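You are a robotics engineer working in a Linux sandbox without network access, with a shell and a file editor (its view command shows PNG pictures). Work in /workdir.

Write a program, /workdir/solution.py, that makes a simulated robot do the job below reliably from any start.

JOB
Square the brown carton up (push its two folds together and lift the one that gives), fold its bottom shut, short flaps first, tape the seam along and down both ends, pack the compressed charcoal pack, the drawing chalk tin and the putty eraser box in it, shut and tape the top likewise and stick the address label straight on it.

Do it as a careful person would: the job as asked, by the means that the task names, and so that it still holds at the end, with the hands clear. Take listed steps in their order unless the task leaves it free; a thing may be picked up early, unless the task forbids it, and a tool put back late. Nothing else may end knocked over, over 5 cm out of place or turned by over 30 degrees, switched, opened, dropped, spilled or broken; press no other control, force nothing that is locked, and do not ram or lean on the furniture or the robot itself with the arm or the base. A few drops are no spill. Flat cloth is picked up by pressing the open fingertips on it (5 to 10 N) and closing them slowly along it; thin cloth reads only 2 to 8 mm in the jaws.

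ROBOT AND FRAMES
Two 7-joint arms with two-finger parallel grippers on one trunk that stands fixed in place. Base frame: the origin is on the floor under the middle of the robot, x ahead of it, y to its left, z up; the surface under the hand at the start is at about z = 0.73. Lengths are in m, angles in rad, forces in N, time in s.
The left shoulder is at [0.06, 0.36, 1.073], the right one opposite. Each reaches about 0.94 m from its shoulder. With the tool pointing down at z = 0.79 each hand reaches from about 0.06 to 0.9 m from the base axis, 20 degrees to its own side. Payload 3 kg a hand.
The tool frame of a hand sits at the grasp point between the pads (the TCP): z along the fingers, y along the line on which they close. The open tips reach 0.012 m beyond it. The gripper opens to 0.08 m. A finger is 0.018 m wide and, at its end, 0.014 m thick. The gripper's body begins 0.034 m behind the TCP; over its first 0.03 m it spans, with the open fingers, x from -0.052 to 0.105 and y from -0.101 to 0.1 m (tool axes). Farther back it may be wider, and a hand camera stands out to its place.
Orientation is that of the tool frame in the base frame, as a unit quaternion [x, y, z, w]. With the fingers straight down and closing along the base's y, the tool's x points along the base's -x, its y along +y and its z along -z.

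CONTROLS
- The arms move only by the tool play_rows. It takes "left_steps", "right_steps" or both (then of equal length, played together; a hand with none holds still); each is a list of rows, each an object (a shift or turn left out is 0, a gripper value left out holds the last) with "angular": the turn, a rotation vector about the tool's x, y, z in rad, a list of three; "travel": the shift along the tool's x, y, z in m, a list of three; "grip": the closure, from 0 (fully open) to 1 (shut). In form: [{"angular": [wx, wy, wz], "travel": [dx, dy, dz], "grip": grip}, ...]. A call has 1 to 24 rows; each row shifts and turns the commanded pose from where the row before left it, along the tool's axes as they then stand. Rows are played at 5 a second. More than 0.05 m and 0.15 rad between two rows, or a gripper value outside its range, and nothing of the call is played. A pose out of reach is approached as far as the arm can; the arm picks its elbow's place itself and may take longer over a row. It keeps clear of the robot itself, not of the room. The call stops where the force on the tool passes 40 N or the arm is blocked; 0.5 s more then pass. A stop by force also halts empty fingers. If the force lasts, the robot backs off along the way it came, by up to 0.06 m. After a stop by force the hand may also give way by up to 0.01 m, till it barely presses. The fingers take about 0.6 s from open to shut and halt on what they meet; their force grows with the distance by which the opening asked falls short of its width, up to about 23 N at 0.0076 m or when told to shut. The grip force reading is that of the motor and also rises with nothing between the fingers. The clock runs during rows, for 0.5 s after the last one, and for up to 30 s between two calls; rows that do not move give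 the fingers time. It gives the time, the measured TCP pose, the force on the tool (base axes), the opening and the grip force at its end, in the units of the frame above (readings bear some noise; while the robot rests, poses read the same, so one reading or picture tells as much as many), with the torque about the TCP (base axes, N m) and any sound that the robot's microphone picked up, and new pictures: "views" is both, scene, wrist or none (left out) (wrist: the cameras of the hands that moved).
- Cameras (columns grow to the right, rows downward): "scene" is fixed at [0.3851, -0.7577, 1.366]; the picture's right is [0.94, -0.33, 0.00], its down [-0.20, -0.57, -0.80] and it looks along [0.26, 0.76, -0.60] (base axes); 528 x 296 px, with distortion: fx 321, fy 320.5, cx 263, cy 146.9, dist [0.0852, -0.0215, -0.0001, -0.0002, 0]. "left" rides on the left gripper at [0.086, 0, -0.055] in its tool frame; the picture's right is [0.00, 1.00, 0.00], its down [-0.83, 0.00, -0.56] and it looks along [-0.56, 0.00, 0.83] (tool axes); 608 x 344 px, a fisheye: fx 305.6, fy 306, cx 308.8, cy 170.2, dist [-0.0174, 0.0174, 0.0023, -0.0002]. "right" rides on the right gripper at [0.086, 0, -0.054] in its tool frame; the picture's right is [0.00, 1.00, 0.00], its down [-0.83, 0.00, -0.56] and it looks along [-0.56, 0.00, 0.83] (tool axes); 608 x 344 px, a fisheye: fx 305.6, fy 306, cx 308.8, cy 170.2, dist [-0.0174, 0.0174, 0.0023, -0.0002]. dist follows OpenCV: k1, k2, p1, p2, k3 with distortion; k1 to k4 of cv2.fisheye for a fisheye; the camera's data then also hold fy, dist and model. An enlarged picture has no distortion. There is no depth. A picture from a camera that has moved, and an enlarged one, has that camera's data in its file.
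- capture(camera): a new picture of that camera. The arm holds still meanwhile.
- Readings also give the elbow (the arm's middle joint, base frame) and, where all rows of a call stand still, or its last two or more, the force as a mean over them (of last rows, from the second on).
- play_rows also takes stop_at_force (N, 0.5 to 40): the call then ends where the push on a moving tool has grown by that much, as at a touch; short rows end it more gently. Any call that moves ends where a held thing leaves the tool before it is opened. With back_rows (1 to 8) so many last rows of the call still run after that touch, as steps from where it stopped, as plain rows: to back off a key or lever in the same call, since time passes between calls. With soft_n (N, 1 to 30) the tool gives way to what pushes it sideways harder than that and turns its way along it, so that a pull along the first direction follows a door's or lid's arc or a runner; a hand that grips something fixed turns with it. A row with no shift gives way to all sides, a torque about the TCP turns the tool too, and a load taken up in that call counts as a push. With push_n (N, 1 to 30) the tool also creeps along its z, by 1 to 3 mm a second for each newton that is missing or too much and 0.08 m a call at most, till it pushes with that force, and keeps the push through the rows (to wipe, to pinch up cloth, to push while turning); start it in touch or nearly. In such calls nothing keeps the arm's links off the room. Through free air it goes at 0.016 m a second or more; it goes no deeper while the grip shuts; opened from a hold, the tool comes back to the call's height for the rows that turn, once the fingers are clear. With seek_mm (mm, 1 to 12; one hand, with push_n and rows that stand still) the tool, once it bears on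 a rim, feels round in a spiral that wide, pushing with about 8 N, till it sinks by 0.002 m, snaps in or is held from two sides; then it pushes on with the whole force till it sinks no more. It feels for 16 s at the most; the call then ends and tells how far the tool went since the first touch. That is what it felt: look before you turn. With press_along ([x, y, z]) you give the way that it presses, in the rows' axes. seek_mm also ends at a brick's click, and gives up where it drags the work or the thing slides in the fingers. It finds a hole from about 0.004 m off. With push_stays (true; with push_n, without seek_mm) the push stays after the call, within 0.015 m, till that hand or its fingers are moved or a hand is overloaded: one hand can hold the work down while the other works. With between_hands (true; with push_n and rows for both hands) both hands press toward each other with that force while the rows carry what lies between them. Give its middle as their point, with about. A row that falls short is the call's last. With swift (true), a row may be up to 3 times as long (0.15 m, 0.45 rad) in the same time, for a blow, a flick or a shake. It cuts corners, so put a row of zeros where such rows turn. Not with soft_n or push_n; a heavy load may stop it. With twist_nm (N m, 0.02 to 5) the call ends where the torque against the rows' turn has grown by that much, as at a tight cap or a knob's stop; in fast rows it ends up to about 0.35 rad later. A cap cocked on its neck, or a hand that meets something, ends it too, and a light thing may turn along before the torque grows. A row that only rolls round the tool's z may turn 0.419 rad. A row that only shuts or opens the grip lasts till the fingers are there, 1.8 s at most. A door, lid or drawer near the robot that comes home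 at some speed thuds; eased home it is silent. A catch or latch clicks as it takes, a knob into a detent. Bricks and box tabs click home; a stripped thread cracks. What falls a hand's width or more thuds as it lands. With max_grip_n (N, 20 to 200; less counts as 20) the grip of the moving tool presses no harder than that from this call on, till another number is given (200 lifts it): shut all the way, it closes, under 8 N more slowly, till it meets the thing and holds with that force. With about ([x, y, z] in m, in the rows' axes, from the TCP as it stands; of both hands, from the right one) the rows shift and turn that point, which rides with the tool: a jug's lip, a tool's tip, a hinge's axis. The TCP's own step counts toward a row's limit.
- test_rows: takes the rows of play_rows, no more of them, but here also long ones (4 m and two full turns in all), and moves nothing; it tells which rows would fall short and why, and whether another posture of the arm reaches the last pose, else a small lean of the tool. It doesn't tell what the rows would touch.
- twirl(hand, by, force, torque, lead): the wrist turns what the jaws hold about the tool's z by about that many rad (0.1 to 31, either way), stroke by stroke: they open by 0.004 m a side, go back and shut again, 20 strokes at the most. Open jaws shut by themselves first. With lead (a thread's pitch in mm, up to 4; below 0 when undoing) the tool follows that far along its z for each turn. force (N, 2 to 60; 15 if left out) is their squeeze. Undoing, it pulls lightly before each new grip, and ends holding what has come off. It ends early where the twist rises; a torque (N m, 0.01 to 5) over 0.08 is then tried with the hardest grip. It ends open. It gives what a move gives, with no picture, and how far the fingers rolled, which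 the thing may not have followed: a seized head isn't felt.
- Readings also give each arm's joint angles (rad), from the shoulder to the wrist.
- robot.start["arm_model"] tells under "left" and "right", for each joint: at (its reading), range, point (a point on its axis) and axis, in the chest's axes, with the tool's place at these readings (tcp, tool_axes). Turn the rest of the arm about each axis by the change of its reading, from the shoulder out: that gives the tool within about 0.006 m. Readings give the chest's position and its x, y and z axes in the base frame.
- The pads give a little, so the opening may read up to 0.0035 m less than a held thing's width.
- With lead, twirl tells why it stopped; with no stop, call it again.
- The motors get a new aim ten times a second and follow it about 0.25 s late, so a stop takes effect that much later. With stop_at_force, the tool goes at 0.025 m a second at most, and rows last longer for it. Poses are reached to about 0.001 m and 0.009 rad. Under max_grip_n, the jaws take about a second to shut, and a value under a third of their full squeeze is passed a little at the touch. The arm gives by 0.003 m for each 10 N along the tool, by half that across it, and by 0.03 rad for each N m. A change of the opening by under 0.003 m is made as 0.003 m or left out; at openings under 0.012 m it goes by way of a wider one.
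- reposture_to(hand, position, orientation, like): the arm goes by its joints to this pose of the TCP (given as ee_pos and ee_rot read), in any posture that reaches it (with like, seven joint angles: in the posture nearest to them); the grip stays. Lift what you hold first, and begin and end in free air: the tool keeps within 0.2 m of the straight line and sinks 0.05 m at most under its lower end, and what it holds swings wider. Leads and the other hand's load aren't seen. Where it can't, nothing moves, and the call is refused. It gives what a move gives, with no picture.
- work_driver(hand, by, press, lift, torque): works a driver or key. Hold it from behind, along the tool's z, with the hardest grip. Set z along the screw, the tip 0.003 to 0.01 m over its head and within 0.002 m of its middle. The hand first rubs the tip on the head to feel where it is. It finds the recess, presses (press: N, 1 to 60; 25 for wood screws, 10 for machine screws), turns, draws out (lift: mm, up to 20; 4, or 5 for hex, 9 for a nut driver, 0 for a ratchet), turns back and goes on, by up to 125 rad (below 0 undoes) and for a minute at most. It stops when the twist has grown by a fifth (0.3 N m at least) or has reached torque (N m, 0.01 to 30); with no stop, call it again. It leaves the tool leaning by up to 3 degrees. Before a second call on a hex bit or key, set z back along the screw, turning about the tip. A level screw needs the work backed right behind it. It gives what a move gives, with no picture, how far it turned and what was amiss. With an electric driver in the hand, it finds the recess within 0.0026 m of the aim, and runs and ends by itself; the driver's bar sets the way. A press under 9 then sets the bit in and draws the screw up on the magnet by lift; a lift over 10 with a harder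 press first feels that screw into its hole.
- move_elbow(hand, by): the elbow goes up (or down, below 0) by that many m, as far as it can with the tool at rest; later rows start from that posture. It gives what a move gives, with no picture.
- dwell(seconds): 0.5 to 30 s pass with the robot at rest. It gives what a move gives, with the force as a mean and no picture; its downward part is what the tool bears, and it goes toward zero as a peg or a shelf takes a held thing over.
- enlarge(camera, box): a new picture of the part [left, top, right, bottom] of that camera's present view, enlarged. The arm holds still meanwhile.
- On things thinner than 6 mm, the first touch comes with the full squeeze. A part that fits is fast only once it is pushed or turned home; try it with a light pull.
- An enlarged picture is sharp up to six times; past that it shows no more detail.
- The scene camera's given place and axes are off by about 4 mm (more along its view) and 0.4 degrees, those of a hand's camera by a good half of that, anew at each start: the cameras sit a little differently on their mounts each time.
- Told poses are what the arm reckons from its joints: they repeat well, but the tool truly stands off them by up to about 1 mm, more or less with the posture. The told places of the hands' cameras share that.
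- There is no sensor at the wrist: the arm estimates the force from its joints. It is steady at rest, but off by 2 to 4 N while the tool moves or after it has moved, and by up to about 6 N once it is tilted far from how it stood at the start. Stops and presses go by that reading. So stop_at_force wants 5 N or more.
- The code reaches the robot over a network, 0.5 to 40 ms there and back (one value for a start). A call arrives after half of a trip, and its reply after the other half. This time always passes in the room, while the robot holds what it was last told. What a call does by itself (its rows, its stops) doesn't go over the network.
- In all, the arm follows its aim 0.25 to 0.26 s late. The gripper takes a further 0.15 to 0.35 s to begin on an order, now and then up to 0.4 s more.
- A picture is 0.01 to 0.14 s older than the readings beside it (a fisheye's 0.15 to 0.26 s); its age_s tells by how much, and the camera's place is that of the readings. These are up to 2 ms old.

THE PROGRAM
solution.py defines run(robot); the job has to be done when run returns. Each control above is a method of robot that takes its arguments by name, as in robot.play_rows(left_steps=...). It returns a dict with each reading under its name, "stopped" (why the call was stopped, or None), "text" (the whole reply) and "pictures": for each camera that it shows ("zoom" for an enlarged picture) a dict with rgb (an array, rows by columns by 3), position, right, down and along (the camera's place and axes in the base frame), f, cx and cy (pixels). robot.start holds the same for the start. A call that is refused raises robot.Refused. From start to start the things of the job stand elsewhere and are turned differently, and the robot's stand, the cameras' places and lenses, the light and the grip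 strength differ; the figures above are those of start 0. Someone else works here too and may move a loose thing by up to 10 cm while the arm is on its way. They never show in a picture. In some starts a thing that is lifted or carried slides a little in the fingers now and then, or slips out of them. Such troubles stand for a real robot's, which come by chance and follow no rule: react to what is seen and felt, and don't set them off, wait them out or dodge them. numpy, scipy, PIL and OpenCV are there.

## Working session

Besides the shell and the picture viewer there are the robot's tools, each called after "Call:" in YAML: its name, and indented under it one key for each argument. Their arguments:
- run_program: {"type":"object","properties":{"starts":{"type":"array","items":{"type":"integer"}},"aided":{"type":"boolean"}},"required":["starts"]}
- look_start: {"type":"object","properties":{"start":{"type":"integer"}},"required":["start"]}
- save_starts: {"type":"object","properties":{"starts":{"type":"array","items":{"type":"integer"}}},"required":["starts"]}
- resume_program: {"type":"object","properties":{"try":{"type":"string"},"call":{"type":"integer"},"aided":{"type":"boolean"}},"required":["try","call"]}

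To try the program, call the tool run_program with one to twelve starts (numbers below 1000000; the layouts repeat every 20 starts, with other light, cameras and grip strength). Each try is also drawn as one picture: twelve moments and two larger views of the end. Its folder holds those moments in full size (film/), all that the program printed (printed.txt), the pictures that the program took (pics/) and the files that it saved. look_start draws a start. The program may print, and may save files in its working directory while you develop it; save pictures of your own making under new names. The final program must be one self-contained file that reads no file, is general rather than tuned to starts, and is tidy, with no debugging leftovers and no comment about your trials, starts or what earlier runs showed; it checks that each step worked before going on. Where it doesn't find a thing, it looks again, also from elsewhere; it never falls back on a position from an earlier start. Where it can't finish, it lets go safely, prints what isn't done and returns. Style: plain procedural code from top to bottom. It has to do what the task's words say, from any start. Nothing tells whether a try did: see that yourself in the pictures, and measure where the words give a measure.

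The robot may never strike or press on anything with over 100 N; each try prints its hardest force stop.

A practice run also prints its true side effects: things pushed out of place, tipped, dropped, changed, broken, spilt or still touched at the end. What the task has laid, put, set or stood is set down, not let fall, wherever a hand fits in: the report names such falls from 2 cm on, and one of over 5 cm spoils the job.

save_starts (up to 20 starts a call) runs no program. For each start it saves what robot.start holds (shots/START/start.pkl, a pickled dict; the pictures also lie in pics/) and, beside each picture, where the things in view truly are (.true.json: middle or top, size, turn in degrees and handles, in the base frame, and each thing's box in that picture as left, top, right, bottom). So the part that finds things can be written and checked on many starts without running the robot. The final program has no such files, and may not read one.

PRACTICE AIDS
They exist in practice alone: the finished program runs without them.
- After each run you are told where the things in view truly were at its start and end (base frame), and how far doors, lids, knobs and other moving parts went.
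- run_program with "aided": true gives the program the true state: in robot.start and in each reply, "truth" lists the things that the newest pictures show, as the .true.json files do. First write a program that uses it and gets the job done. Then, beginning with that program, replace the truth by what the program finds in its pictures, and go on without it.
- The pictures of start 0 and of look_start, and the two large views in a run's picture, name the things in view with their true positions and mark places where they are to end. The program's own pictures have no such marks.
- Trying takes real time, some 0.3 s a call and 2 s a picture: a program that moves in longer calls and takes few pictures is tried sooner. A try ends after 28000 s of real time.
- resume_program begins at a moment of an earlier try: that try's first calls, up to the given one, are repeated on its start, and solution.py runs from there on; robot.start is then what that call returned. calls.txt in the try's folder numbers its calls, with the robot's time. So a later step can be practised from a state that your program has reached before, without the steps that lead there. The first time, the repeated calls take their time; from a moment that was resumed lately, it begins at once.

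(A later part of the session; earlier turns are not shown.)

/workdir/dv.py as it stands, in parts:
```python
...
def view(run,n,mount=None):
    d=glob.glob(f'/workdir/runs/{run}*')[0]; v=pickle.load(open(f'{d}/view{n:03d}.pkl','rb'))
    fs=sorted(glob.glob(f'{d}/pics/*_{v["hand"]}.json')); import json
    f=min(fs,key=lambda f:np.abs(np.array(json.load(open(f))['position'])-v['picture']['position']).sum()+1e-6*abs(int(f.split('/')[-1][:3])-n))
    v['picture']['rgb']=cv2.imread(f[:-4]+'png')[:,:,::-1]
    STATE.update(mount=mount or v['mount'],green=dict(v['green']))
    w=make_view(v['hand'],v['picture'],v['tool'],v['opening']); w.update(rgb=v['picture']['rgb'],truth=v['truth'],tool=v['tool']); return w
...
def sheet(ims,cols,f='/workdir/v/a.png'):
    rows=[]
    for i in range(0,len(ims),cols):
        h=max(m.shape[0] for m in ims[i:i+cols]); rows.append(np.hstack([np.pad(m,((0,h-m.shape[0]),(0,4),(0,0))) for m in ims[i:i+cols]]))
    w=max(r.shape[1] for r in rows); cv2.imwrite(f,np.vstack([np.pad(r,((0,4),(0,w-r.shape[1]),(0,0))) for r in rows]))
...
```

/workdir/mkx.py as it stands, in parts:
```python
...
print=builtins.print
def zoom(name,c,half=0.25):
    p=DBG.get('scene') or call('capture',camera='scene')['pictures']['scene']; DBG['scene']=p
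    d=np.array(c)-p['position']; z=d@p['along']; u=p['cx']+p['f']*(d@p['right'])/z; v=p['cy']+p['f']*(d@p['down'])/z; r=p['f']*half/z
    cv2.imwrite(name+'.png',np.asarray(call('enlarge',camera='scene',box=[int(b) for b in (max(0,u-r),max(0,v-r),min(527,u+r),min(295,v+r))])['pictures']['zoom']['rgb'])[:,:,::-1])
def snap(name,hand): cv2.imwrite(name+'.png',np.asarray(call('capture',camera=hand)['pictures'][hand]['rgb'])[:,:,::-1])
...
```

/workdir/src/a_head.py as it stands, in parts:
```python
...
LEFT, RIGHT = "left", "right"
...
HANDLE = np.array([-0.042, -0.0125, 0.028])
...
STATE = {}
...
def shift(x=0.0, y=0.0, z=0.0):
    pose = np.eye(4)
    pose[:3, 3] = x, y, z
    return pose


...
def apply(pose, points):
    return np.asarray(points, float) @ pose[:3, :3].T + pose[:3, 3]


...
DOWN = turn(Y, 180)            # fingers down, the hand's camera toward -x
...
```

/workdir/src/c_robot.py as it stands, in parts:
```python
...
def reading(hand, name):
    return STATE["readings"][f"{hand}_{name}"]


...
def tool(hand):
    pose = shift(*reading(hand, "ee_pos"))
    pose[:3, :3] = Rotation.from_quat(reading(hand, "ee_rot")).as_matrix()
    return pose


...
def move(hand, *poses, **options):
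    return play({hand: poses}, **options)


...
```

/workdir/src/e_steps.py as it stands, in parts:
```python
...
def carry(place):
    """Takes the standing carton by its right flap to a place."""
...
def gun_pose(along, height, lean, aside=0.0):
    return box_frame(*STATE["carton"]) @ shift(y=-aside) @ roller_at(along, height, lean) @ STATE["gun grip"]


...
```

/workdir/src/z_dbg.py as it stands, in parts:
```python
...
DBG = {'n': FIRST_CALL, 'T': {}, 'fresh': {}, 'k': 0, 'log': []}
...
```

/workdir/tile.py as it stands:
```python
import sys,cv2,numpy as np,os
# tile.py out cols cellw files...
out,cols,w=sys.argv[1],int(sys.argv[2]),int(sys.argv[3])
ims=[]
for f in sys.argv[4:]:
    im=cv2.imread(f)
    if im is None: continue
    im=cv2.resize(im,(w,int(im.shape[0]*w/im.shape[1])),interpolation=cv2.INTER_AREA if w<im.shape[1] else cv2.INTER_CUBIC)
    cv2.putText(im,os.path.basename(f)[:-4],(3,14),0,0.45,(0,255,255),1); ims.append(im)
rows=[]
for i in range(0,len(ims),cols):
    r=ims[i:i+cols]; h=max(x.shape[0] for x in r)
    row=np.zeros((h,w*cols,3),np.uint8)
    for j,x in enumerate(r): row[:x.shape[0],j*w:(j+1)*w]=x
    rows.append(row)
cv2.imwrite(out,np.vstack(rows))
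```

```bash
cd /workdir && ./lg 075_start2 186 200 "take_goods|set_jaws" | sed 's/| [a-z]*=.*|/|/'; ./lg 075_start8 218 226 | sed 's/| [a-z]*=.*|/|/'; grep -A12 "== 12" runs/075_start8/dbg.txt | grep fit | cut -c1-150; ./lg 075_start4 114 136 | sed 's/| [a-z]*=.*|/|/';  grep -A12 "== 7" runs/075_start4/dbg.txt | cut -c1-150
```

```text
191 t368 take_goods:1086| L[0.6071,0.1318,0.7979] F[0.1,-1.1,0.3] o0.0718 | 
192 t369 take_goods:1087| L[0.6076,0.132,0.7786] F[0.3,0.0,1.3] o0.0718 | stopped in row 1 (left hand): the force on the tool changed by as much as was asked
193 t370 set_jaws:352| L[0.6075,0.132,0.7787] F[0.3,-0.1,1.4] o0.0720 | 
198 t380 take_goods:1086| L[0.6078,0.1324,0.7971] F[0.5,0.3,1.1] o0.0718 | 
199 t382 take_goods:1087| L[0.6079,0.1324,0.7783] F[1.5,-1.3,1.3] o0.0718 | stopped in row 1 (left hand): the force on the tool changed by as much as was asked
200 t382 set_jaws:352| L[0.6079,0.1326,0.7787] F[1.7,-2.7,3.1] o0.0718 | 
218 t419 pack:1112| L[0.5936,-0.1751,0.8593] F[-0.4,-2.0,-0.3] o0.0616 | 
219 t421 travel:389| L[0.5929,-0.1753,0.9499] F[-0.7,-1.4,0.7] o0.0794 | 
221 t424 travel:389| L[0.4923,0.0269,1.0287] F[0.1,0.6,1.4] o0.0794 | 
223 t427 travel:389| L[0.5642,0.0256,0.9033] F[-0.3,-1.4,1.4] o0.0654 | 
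225 t428 take_goods:1086| L[0.5723,0.0214,0.8588] F[0.7,-0.9,2.0] o0.0654 | ,the hardest at 43 N stopped in row 3 (left hand): the force on the tool passed its limit at 43 N (the re
226 t429 let_go:1181| L[0.5747,0.0231,0.8886] F[-0.7,-0.9,-0.4] o0.0654 R[0.4789,-0.5795,1.1311] F[0.7,-1.4,-0.5] o0.0718 | ,the hardest at 43 N
  fit 222 yellow  q1.00 (0.563 0.027 174.8) err -2.8 -0.5 -0.2 
  fit 224 yellow  q1.00 (0.563 0.028 175.6) err -2.9 1.0 0.6 
  fit 229 yellow  q1.00 (0.563 0.027 175.2) err -2.6 0.1 0.2 
  fit 231 yellow  q1.00 (0.563 0.028 175.6) err -3.0 0.8 0.6 
115 t215 take_gun:707| R[0.5303,-0.6692,0.8139] F[0.4,0.8,1.3] o0.0562 | 
116 t218 take_gun:708| R[0.5297,-0.6703,0.7578] F[1.2,0.7,1.1] o0.0562 | 
117 t220 set_jaws:352| R[0.5293,-0.6704,0.7582] F[1.5,0.5,0.7] o0.0220 | 
118 t221 take_gun:711| R[0.5291,-0.6694,0.7777] F[1.4,-1.1,-4.4] o0.0220 | 
119 t226 tape_seam:971| R[0.6739,-0.3676,1.1196] F[-0.7,-0.3,-3.7] o0.0236 | 
120 t229 roll:926| R[0.7922,-0.1682,1.046] F[0.3,1.1,3.5] o0.0239 | 
121 t230 roll:926| R[0.7756,-0.1686,1.0458] F[1.0,1.7,2.6] o0.0239 | 
122 t231 roll:926| R[0.7732,-0.1684,1.0453] F[0.6,0.1,3.5] o0.0239 | 
123 t232 roll:926| R[0.7716,-0.1681,1.0454] F[0.8,0.1,2.7] o0.0239 | 
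124 t233 roll:926| R[0.7692,-0.1684,1.0458] F[1.1,0.4,3.4] o0.0239 | 
125 t236 roll:926| R[0.7601,-0.1681,1.1051] F[0.6,0.7,-4.1] o0.0239 | 
126 t237 roll:926| R[0.7599,-0.168,1.1023] F[0.0,1.2,-4.2] o0.0239 | 
127 t238 roll:926| R[0.7598,-0.1681,1.1003] F[0.1,0.2,-3.5] o0.0239 | 
128 t239 roll:926| R[0.7596,-0.168,1.0988] F[-0.5,-0.9,-3.1] o0.0239 | 
129 t240 roll:926| R[0.7604,-0.1679,1.0968] F[-0.7,-0.7,-2.3] o0.0239 | 
130 t241 roll:926| R[0.7603,-0.168,1.0955] F[-0.8,-0.9,-2.5] o0.0239 | 
131 t242 roll:926| R[0.7602,-0.1684,1.0936] F[-0.1,-1.5,-2.5] o0.0239 | 
132 t242 roll:926| R[0.7604,-0.1683,1.093] F[-0.2,-1.3,-2.3] o0.0239 | 
133 t243 roll:926| R[0.7599,-0.1684,1.091] F[0.3,-0.3,-2.2] o0.0239 | 
134 t244 roll:926| R[0.7601,-0.1682,1.0891] F[0.4,-0.4,-3.4] o0.0239 | 
135 t245 roll:926| R[0.7598,-0.1683,1.0888] F[0.2,0.1,-3.5] o0.0239 | 
136 t247 let_go:1174| R[0.7594,-0.1682,1.1686] F[0.1,1.0,-5.0] o0.0239 | 
== 7 tape the bottom  #110 t205
  fit 114 red gun_ q1.00 (0.571 -0.657 0.4) 
PRESS 0.118 0.5 0.0239 36.0
PRESS 0.11599999999999999 0.2 0.0239 36.2
PRESS 0.11399999999999999 0.3 0.0239 35.8
PRESS 0.11199999999999999 0.7 0.0239 36.5
Trouble: the roller does not meet the carton
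  fit 146 red gun_ q1.00 (0.553 -0.669 -22.7) 
  fit 148 red gun_ q1.00 (0.553 -0.670 -22.5) 
PRESS 0.118 0.3 0.022 35.9
PRESS 0.11599999999999999 0.5 0.022 36.0
PRESS 0.11399999999999999 1.6 0.022 36.3
PRESS 0.11199999999999999 3.9 0.022 36.6
```

```bash
cd /workdir && ./lg 075_start7 113 128 | sed 's/| [a-z]*=.*|/|/'; ./lg 075_start3 230 236 | sed 's/| [a-z]*=.*|/|/'; grep -A14 "== 12" runs/075_start3/dbg.txt | grep fit | cut -c1-150; python3 tile.py v/a.png 3 420 runs/075_start7/film/11* runs/075_start4/film/11* runs/075_start8/film/11*  runs/075_start9/film/11* runs/075_start3/film/11* runs/075_start2/film/11*
```

```text
113 t210 dwel fold_long_flaps:905| L[0.6248,-0.191,0.9192] F[2.3,3.7,6.3] o0.0720 R[0.6236,-0.2543,0.9188] F[0.3,-3.2,6.5] o0.0723 | 
114 t212 fold_long_flaps:906| L[0.6237,-0.1566,0.9605] F[-0.3,0.3,-0.5] o0.0720 R[0.6219,-0.2876,0.9614] F[2.5,1.1,0.3] o0.0723 | 
115 t215 travel:389| L[0.4718,-0.0708,1.1671] F[-1.1,0.7,-0.5] o0.0720 R[0.4724,-0.3729,1.1683] F[0.0,0.1,-0.9] o0.0723 | 
118 t219 travel:389| L[0.5656,-0.2213,0.9811] F[0.4,-0.6,1.4] o0.0639 R[0.4799,-0.5798,1.0992] F[-1.0,-0.4,0.2] o0.0642 | 
119 t221 tape_seam:968| L[0.5669,-0.2208,0.9193] F[-0.8,1.5,10.6] o0.0630 | 
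120 t224 travel:389| R[0.5273,-0.7477,0.9288] F[0.5,-0.6,-0.4] o0.0561 | 
122 t225 take_gun:707| R[0.529,-0.7467,0.8136] F[-0.3,-0.6,-0.1] o0.0561 | 
123 t228 take_gun:708| R[0.5289,-0.7465,0.7572] F[-0.3,-1.7,0.0] o0.0561 | 
124 t230 set_jaws:352| R[0.5285,-0.7462,0.7572] F[-1.4,-1.0,-0.3] o0.0219 | 
125 t231 take_gun:711| R[0.529,-0.7463,0.7771] F[0.3,0.3,-4.5] o0.0219 | 
126 t236 tape_seam:971| R[0.6732,-0.4206,1.118] F[1.7,1.0,-3.2] o0.0219 | 
127 t238 roll:926| R[0.7376,-0.338,1.119] F[1.2,1.1,1.6] o0.0000 | heard: thud stopped in row 4 (right hand): the held thing left the tool
128 t238 let_go:1181| L[0.5543,-0.2203,0.9461] F[-0.4,0.3,1.4] o0.0642 R[0.7367,-0.3683,1.1179] F[1.7,2.2,2.3] o0.0000 | 
231 t437 take_goods:1086| L[0.473,0.0403,0.8077] F[-0.2,-1.9,0.0] o0.0658 | 
232 t439 take_goods:1087| L[0.4729,0.0406,0.7825] F[-0.5,-1.8,1.5] o0.0658 | 
233 t440 set_jaws:352| L[0.473,0.0405,0.7826] F[-0.5,-1.7,1.6] o0.0435 | 
234 t441 take_goods:1090| L[0.4735,0.0403,0.8126] F[0.7,-2.8,-1.2] o0.0435 | 
235 t442 travel:389| L[0.4734,0.0411,0.9318] F[0.9,-1.9,-1.3] o0.0000 | stopped in row 3 (left hand): the held thing left the tool
236 t443 let_go:1181| L[0.477,0.0416,0.9618] F[0.4,-1.7,-0.2] o0.0000 R[0.4792,-0.5805,1.1305] F[-1.0,-0.1,-0.4] o0.0721 | 
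  fit 228 yellow  q1.00 (0.473 0.041 1.7) err -0.1 -2.3 -0.3 
  fit 230 yellow  q1.00 (0.473 0.040 1.2) err -0.2 -2.6 -0.8 
  fit 239 yellow  q1.00 (0.476 0.039 -0.9) err 0.7 -1.5 0.1 
  fit 241 yellow  q1.00 (0.475 0.038 -0.7) err 0.4 -1.6 0.3 
  fit 252 yellow  q0.71 (0.596 -0.163 49.4) err 1.9 -3.5 -0.6 
  fit 254 brown upri q0.91 (0.592 -0.163 -40.1) [ 92 -47 -48   2   0] err 0.6 -2.5 -0.1 btf=-48 fbf=90 ftf=-49 lw=88 rbf=90
  fit 269 brown upri q0.97 (0.593 -0.164 -41.6) [ 93 -46 -48  99  88] err 0.0 -1.8 -0.6 btf=-48 fbf=90 ftf=-49 ltf=90 lw=88 rbf=90 rtf=90
  fit 272 brown upri q0.97 (0.593 -0.165 -41.6) [ 93 -47 -48 102  88] err 0.1 -2.0 -0.6 btf=-48 fbf=90 ftf=-49 ltf=90 lw=88 rbf=90 rtf=90
  fit 281 brown upri q0.95 (0.619 -0.211 0.3) [ 93 -47 -48  95  88] err -0.1 -2.2 0.3 bbf=90 btf=-48 fbf=90 ftf=-48 ltf=90 rbf=90 rtf=90
  fit 291 brown upri q0.95 (0.618 -0.212 0.3) [92 55 54 88 88] err -0.6 -1.6 0.3 bbf=90 btf=53 fbf=90 ftf=53 ltf=90 rbf=90 rtf=90
```

View /workdir/v/a.png

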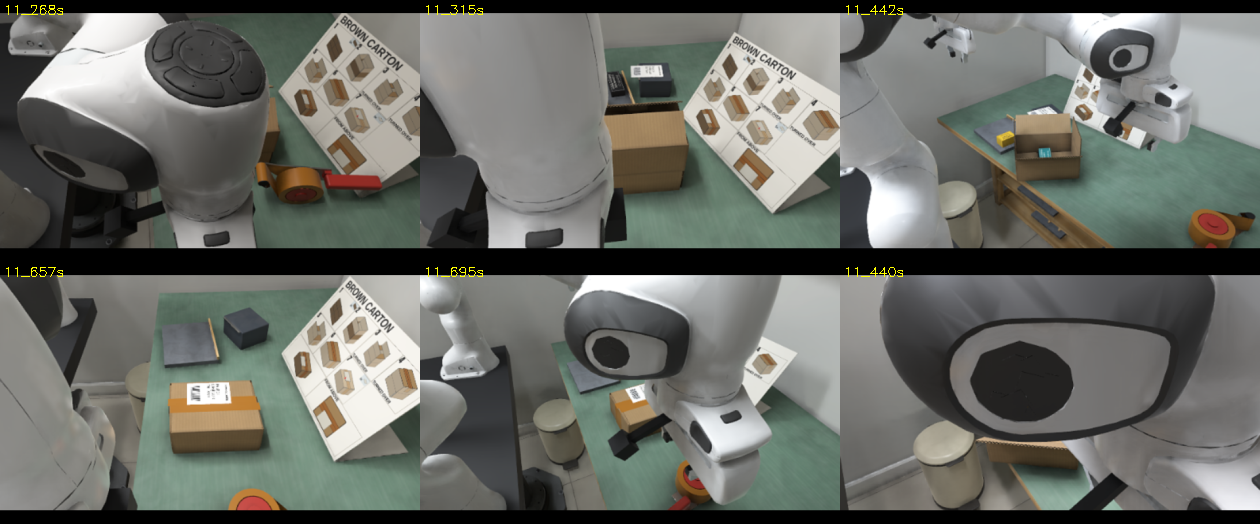

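```bash
cd /workdir && cat > x.py <<'E'
def gun_in_hand(tag):
    zoom(tag, apply(tool(RIGHT),(0,0,0))-[0,0,0.08], 0.25)
    snap(tag+'l',LEFT); snap(tag+'r',RIGHT)
    g=DBG['T'].get('red tape gun'); print(tag,g, reading(RIGHT,'moment'), reading(RIGHT,'opening'), tool(RIGHT)[:3,3])
def experiment():
    gun_in_hand('a')
    STATE['gun grip']=shift(*HANDLE) @ DOWN
    move(RIGHT,gun_pose(0.08, 0.03, 0, 0.12),gun_pose(0.145, 0.03, 0))
    gun_in_hand('b')
E
python3 mkx.py 075_start4 7 119 x.py
```

```text
(no output)
```

Call:
resume_program:
  try: "075_start4"
  call: 119
  aided: true

```text
start 4: the program ran to its end; ended at 228 s after 8 calls; force stops 0; side effects: parcel back bottom is still touched; parcel front bottom is still touched; parcel gun is still touched; picture: runs/076_start4/film.png
truly, at the start (base frame, m): brown carton middle [0.542, -0.07, 0.732], turned -95.0 degrees; compressed charcoal pack middle [0.57, 0.223, 0.76], turned -84.0 degrees; brown carton inside top [0.503, -0.067, 0.813], turned -95.0 degrees; drawing chalk tin middle [0.479, 0.229, 0.759], turned -84.0 degrees; putty eraser box middle [0.5, 0.115, 0.765], turned 6.0 degrees; address label middle [0.685, 0.222, 0.805], turned -95.0 degrees; brown carton back wall middle [0.528, -0.229, 0.741], turned to 178.0 degrees (shut 90.0, open 0.0); brown carton back bottom flap middle [0.442, -0.222, 0.741], turned to 0.0 degrees (shut 90.0, open 0.0); brown carton right wall middle [0.526, -0.26, 0.735], turned to 2.0 degrees (shut 90.0, open 0.0); brown carton right bottom flap middle [0.444, -0.252, 0.735], turned to -0.0 degrees (shut 90.0, open 0.0); brown carton back top flap middle [0.614, -0.237, 0.741], turned to 0.0 degrees (shut 90.0, open 0.0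); brown carton right top flap middle [0.608, -0.267, 0.735], turned to -0.0 degrees (shut 90.0, open 0.0); brown carton front bottom flap middle [0.456, -0.062, 0.732], turned to 0.0 degrees (shut 90.0, open 0.0); brown carton left wall middle [0.545, -0.04, 0.738], turned to 2.0 degrees (shut 90.0, open 0.0); brown carton left bottom flap middle [0.463, -0.033, 0.738], turned to 0.0 degrees (shut 90.0, open 0.0); brown carton front top flap middle [0.628, -0.078, 0.732], turned to 0.0 degrees (shut 90.0, open 0.0)
truly, at the end (base frame, m): brown carton middle [0.618, -0.252, 0.856], turned 0.0 degrees; compressed charcoal pack middle [0.57, 0.223, 0.76], turned -84.0 degrees; brown carton inside top [0.619, -0.17, 0.896], turned 0.0 degrees; drawing chalk tin middle [0.479, 0.229, 0.759], turned -84.0 degrees; putty eraser box middle [0.5, 0.115, 0.765], turned 6.0 degrees; address label middle [0.685, 0.222, 0.805], turned -95.0 degrees; brown carton left bottom flap middle [0.551, -0.171, 0.898], turned to 90.0 degrees (shut 90.0, open 0.0); red tape gun middle [0.812, -0.147, 1.095], turned 171.0 degrees; brown carton front bottom flap middle [0.619, -0.211, 0.902], turned to 90.3 degrees (shut 90.0, open 0.0); brown carton back bottom flap middle [0.626, -0.129, 0.902], turned to 90.3 degrees (shut 90.0, open 0.0); brown carton left wall middle [0.51, -0.169, 0.856], turned to 87.7 degrees (shut 90.0, open 0.0); brown carton back wall middle [0.626, -0.089, 0.856], turned to 92.3 degrees (shut 90.0, open 0.0); brown carton right bottom flap middle [0.694, -0.169, 0.898], turned to 90.7 degrees (shut 90.0, open 0.0); brown carton left top flap middle [0.51, -0.169, 0.774], turned to -0.0 degrees (shut 90.0, open 0.0); brown carton front top flap middle [0.619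, -0.251, 0.77], turned to 0.9 degrees (shut 90.0, open 0.0); brown carton right wall middle [0.734, -0.171, 0.856], turned to 87.7 degrees (shut 90.0, open 0.0)
truly, parts that move: brown carton back wall turns from 90 (shut) to 0 (open) degrees: 178 at the start, 45 to 178 on the way, 92.3 at the end; brown carton back bottom flap turns from 90 (shut) to 0 (open) degrees: 0 at the start, -2.3 to 90.3 on the way, 90.3 at the end; brown carton right wall turns from 90 (shut) to 0 (open) degrees: 2 at the start, 2 to 135 on the way, 87.7 at the end; brown carton right bottom flap turns from 90 (shut) to 0 (open) degrees: -0 at the start, -0 to 150.8 on the way, 90.7 at the end; brown carton back top flap turns from 90 (shut) to 0 (open) degrees: 0 at the start, 0 to 0.7 on the way, 0.5 at the end; brown carton right top flap turns from 90 (shut) to 0 (open) degrees: -0 at the start, -0 to -0 on the way, -0 at the end; brown carton front bottom flap turns from 90 (shut) to 0 (open) degrees: 0 at the start, -0.1 to 90.3 on the way, 90.3 at the end; brown carton left wall turns from 90 (shut) to 0 (open) degrees: 2 at the start, 2 to 135 on the way, 87.7 at the end
   #121 zoom:1314 1.02 times; it has an f, cx and cy of its own
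a {'name': 'red tape gun', 'centre': [0.683, -0.345, 1.097], 'size': [0.307, 0.125, 0.058], 'yaw': 168.0, 'tilt': 93, 'foot_top_z': [0.931, 1.262], 'handles': [[0.691, -0.35, 1.191]]} [-0.34, -0.5, 0.02] 0.0236 [ 0.674 -0.368  1.119]
   #125 zoom:1314 1.39 times; it has an f, cx and cy of its own
b {'name': 'red tape gun', 'centre': [0.813, -0.147, 1.095], 'size': [0.307, 0.125, 0.058], 'yaw': 171.0, 'tilt': 92, 'foot_top_z': [0.93, 1.26], 'handles': [[0.82, -0.15, 1.19]]} [-0.26, -0.35, -0.13] 0.0236 [ 0.802 -0.169  1.118]
end #127 t228 cpu 1
```

```bash
cd /workdir && python3 tile.py v/a.png 3 480 runs/076_start4/a.png runs/076_start4/al.png runs/076_start4/ar.png runs/076_start4/b.png runs/076_start4/bl.png runs/076_start4/br.png
```

```text
(no output)
```

View /workdir/v/a.png

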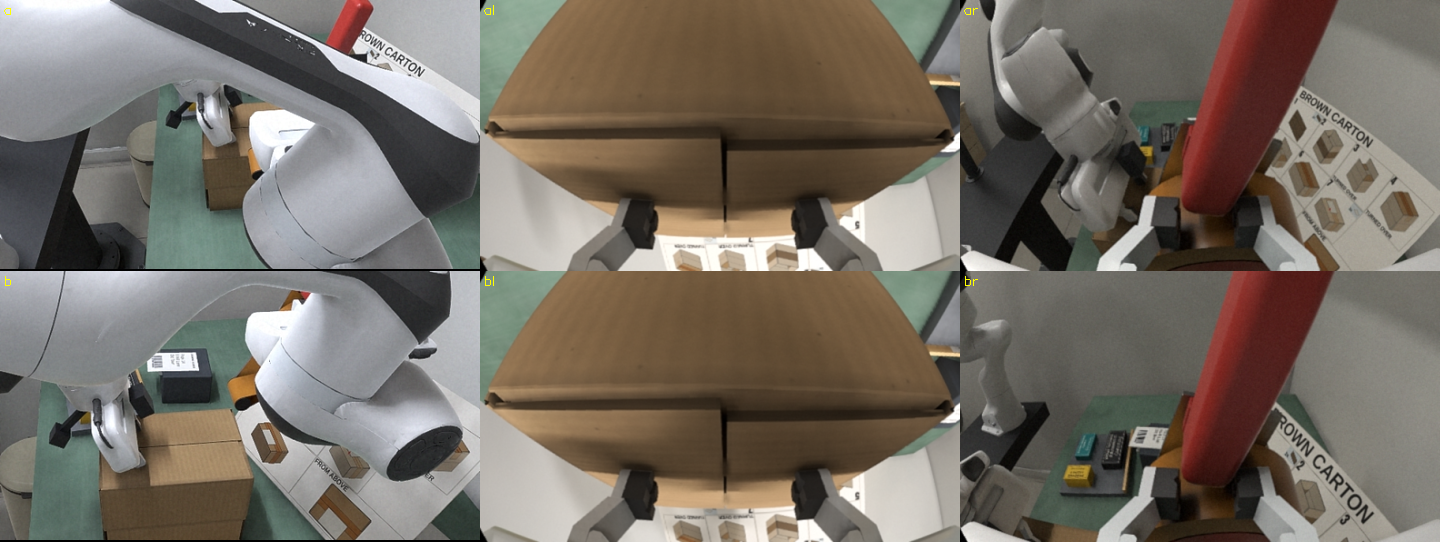

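```bash
cd /workdir
grep -n "red gun" runs/075_start7/dbg.txt | cut -c1-70 | tail -8; python3 - <<'E'
exec(open('dv.py').read())
import os
ims=[]
fs=sorted(glob.glob('runs/075_start7/view*.pkl')); ns=[int(f[-7:-4]) for f in fs]; print(ns[-6:])
for r,n in [('075_start7',121)]+[('075_start7',n) for n in ns[-4:]]+[('071_start11',119)]:
    v=view(r,n); ims.append(np.ascontiguousarray(v['rgb'][:,:,::-1])); print(v['truth'].get('red tape gun'))
sheet(ims,3)
E
```

```text
29:  fit 133 red gun_ q0.00 (0.738 -0.338 0.5) err -49.1 61.4 9.5 
30:  fit 133 red gun_ q0.08 (0.825 -0.436 -9.0) err 38.3 -36.8 0.0 
31:  fit 135 red gun_ q0.00 (0.738 -0.338 0.5) 
32:  fit 135 red gun_ q0.31 (0.839 -0.423 170.4) 
33:  fit 137 red gun_ q0.00 (0.738 -0.338 0.5) 
34:  fit 137 red gun_ q0.30 (0.817 -0.393 162.5) 
35:  fit 139 red gun_ q0.00 (0.738 -0.338 0.5) 
36:  fit 139 red gun_ q0.41 (0.818 -0.452 -183.8) 
[117, 121, 133, 135, 137, 139]
{'name': 'red tape gun', 'centre': [0.566, -0.731, 0.759], 'size': [0.307, 0.125, 0.058], 'yaw': 0.0, 'tilt': 0, 'foot_top_z': [0.73, 0.788], 'handles': [[0.473, -0.748, 0.759]]}
{'name': 'red tape gun', 'centre': [0.786, -0.404, 0.791], 'size': [0.307, 0.125, 0.058], 'yaw': 171.0, 'tilt': 90, 'foot_top_z': [0.722, 0.861], 'handles': [[0.879, -0.419, 0.804]]}
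None
None
None
None
```

View /workdir/v/a.png

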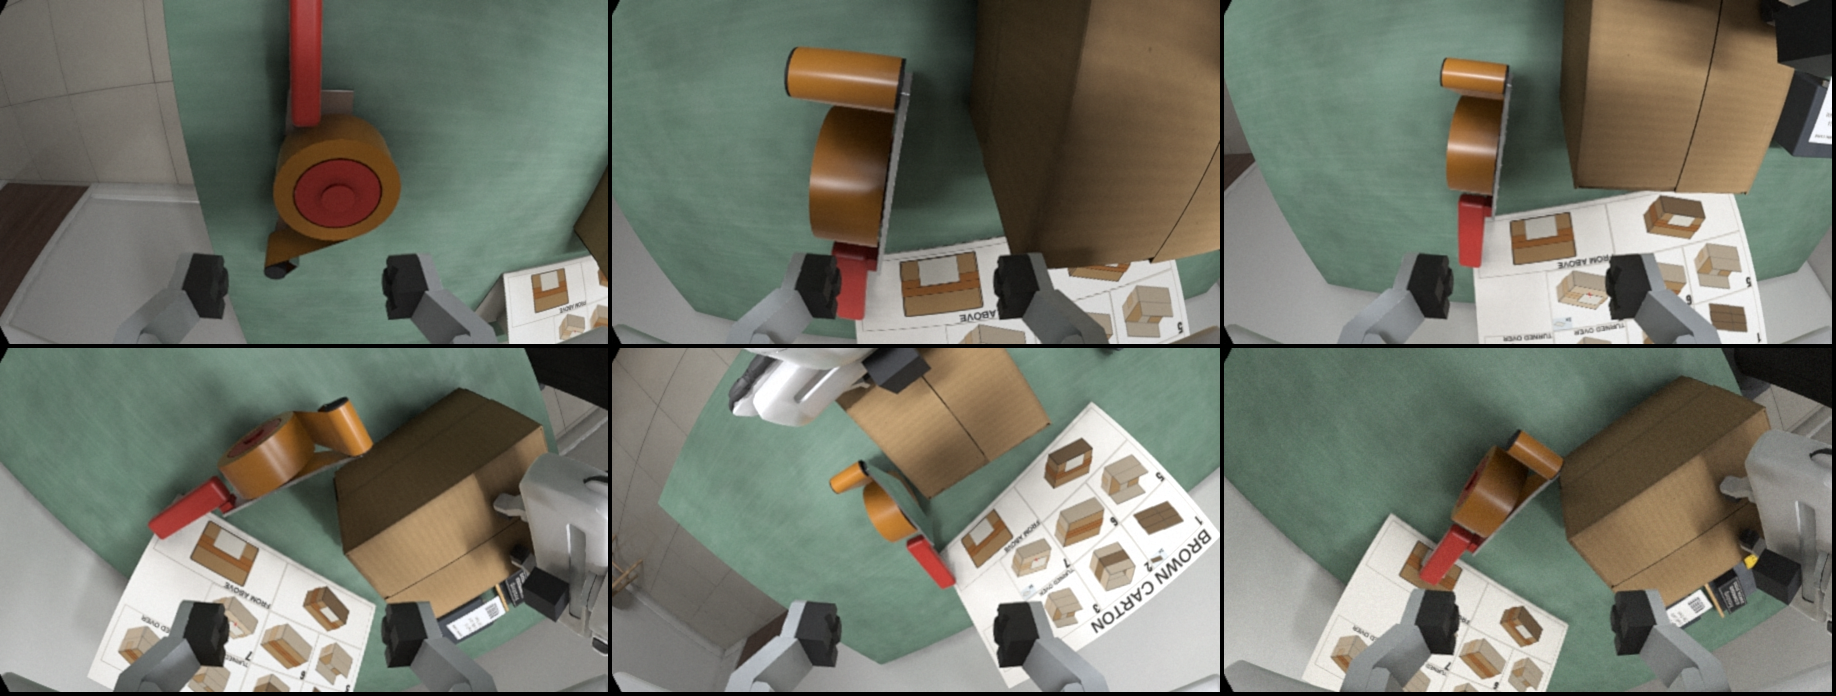

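```bash
cd /workdir && ls && wc -l src/*
```

```text
cam.py
dv.py
e1.py
e_label.py
ed.py
fl.sh
kin.py
lg
lib0.py
mk.py
mkx.py
pics
pr.sh
runs
shots
solution.py
src
start0
t1.py
t2.py
t3.py
t4.py
t5.py
t6.py
t7.py
t8.py
t9.py
tile.py
v
x.py
  204 src/a_head.py
   69 src/b_shapes.py
  130 src/c_robot.py
  237 src/d_vision.py
  589 src/e_steps.py
   76 src/z_dbg.py
 1305 total
```

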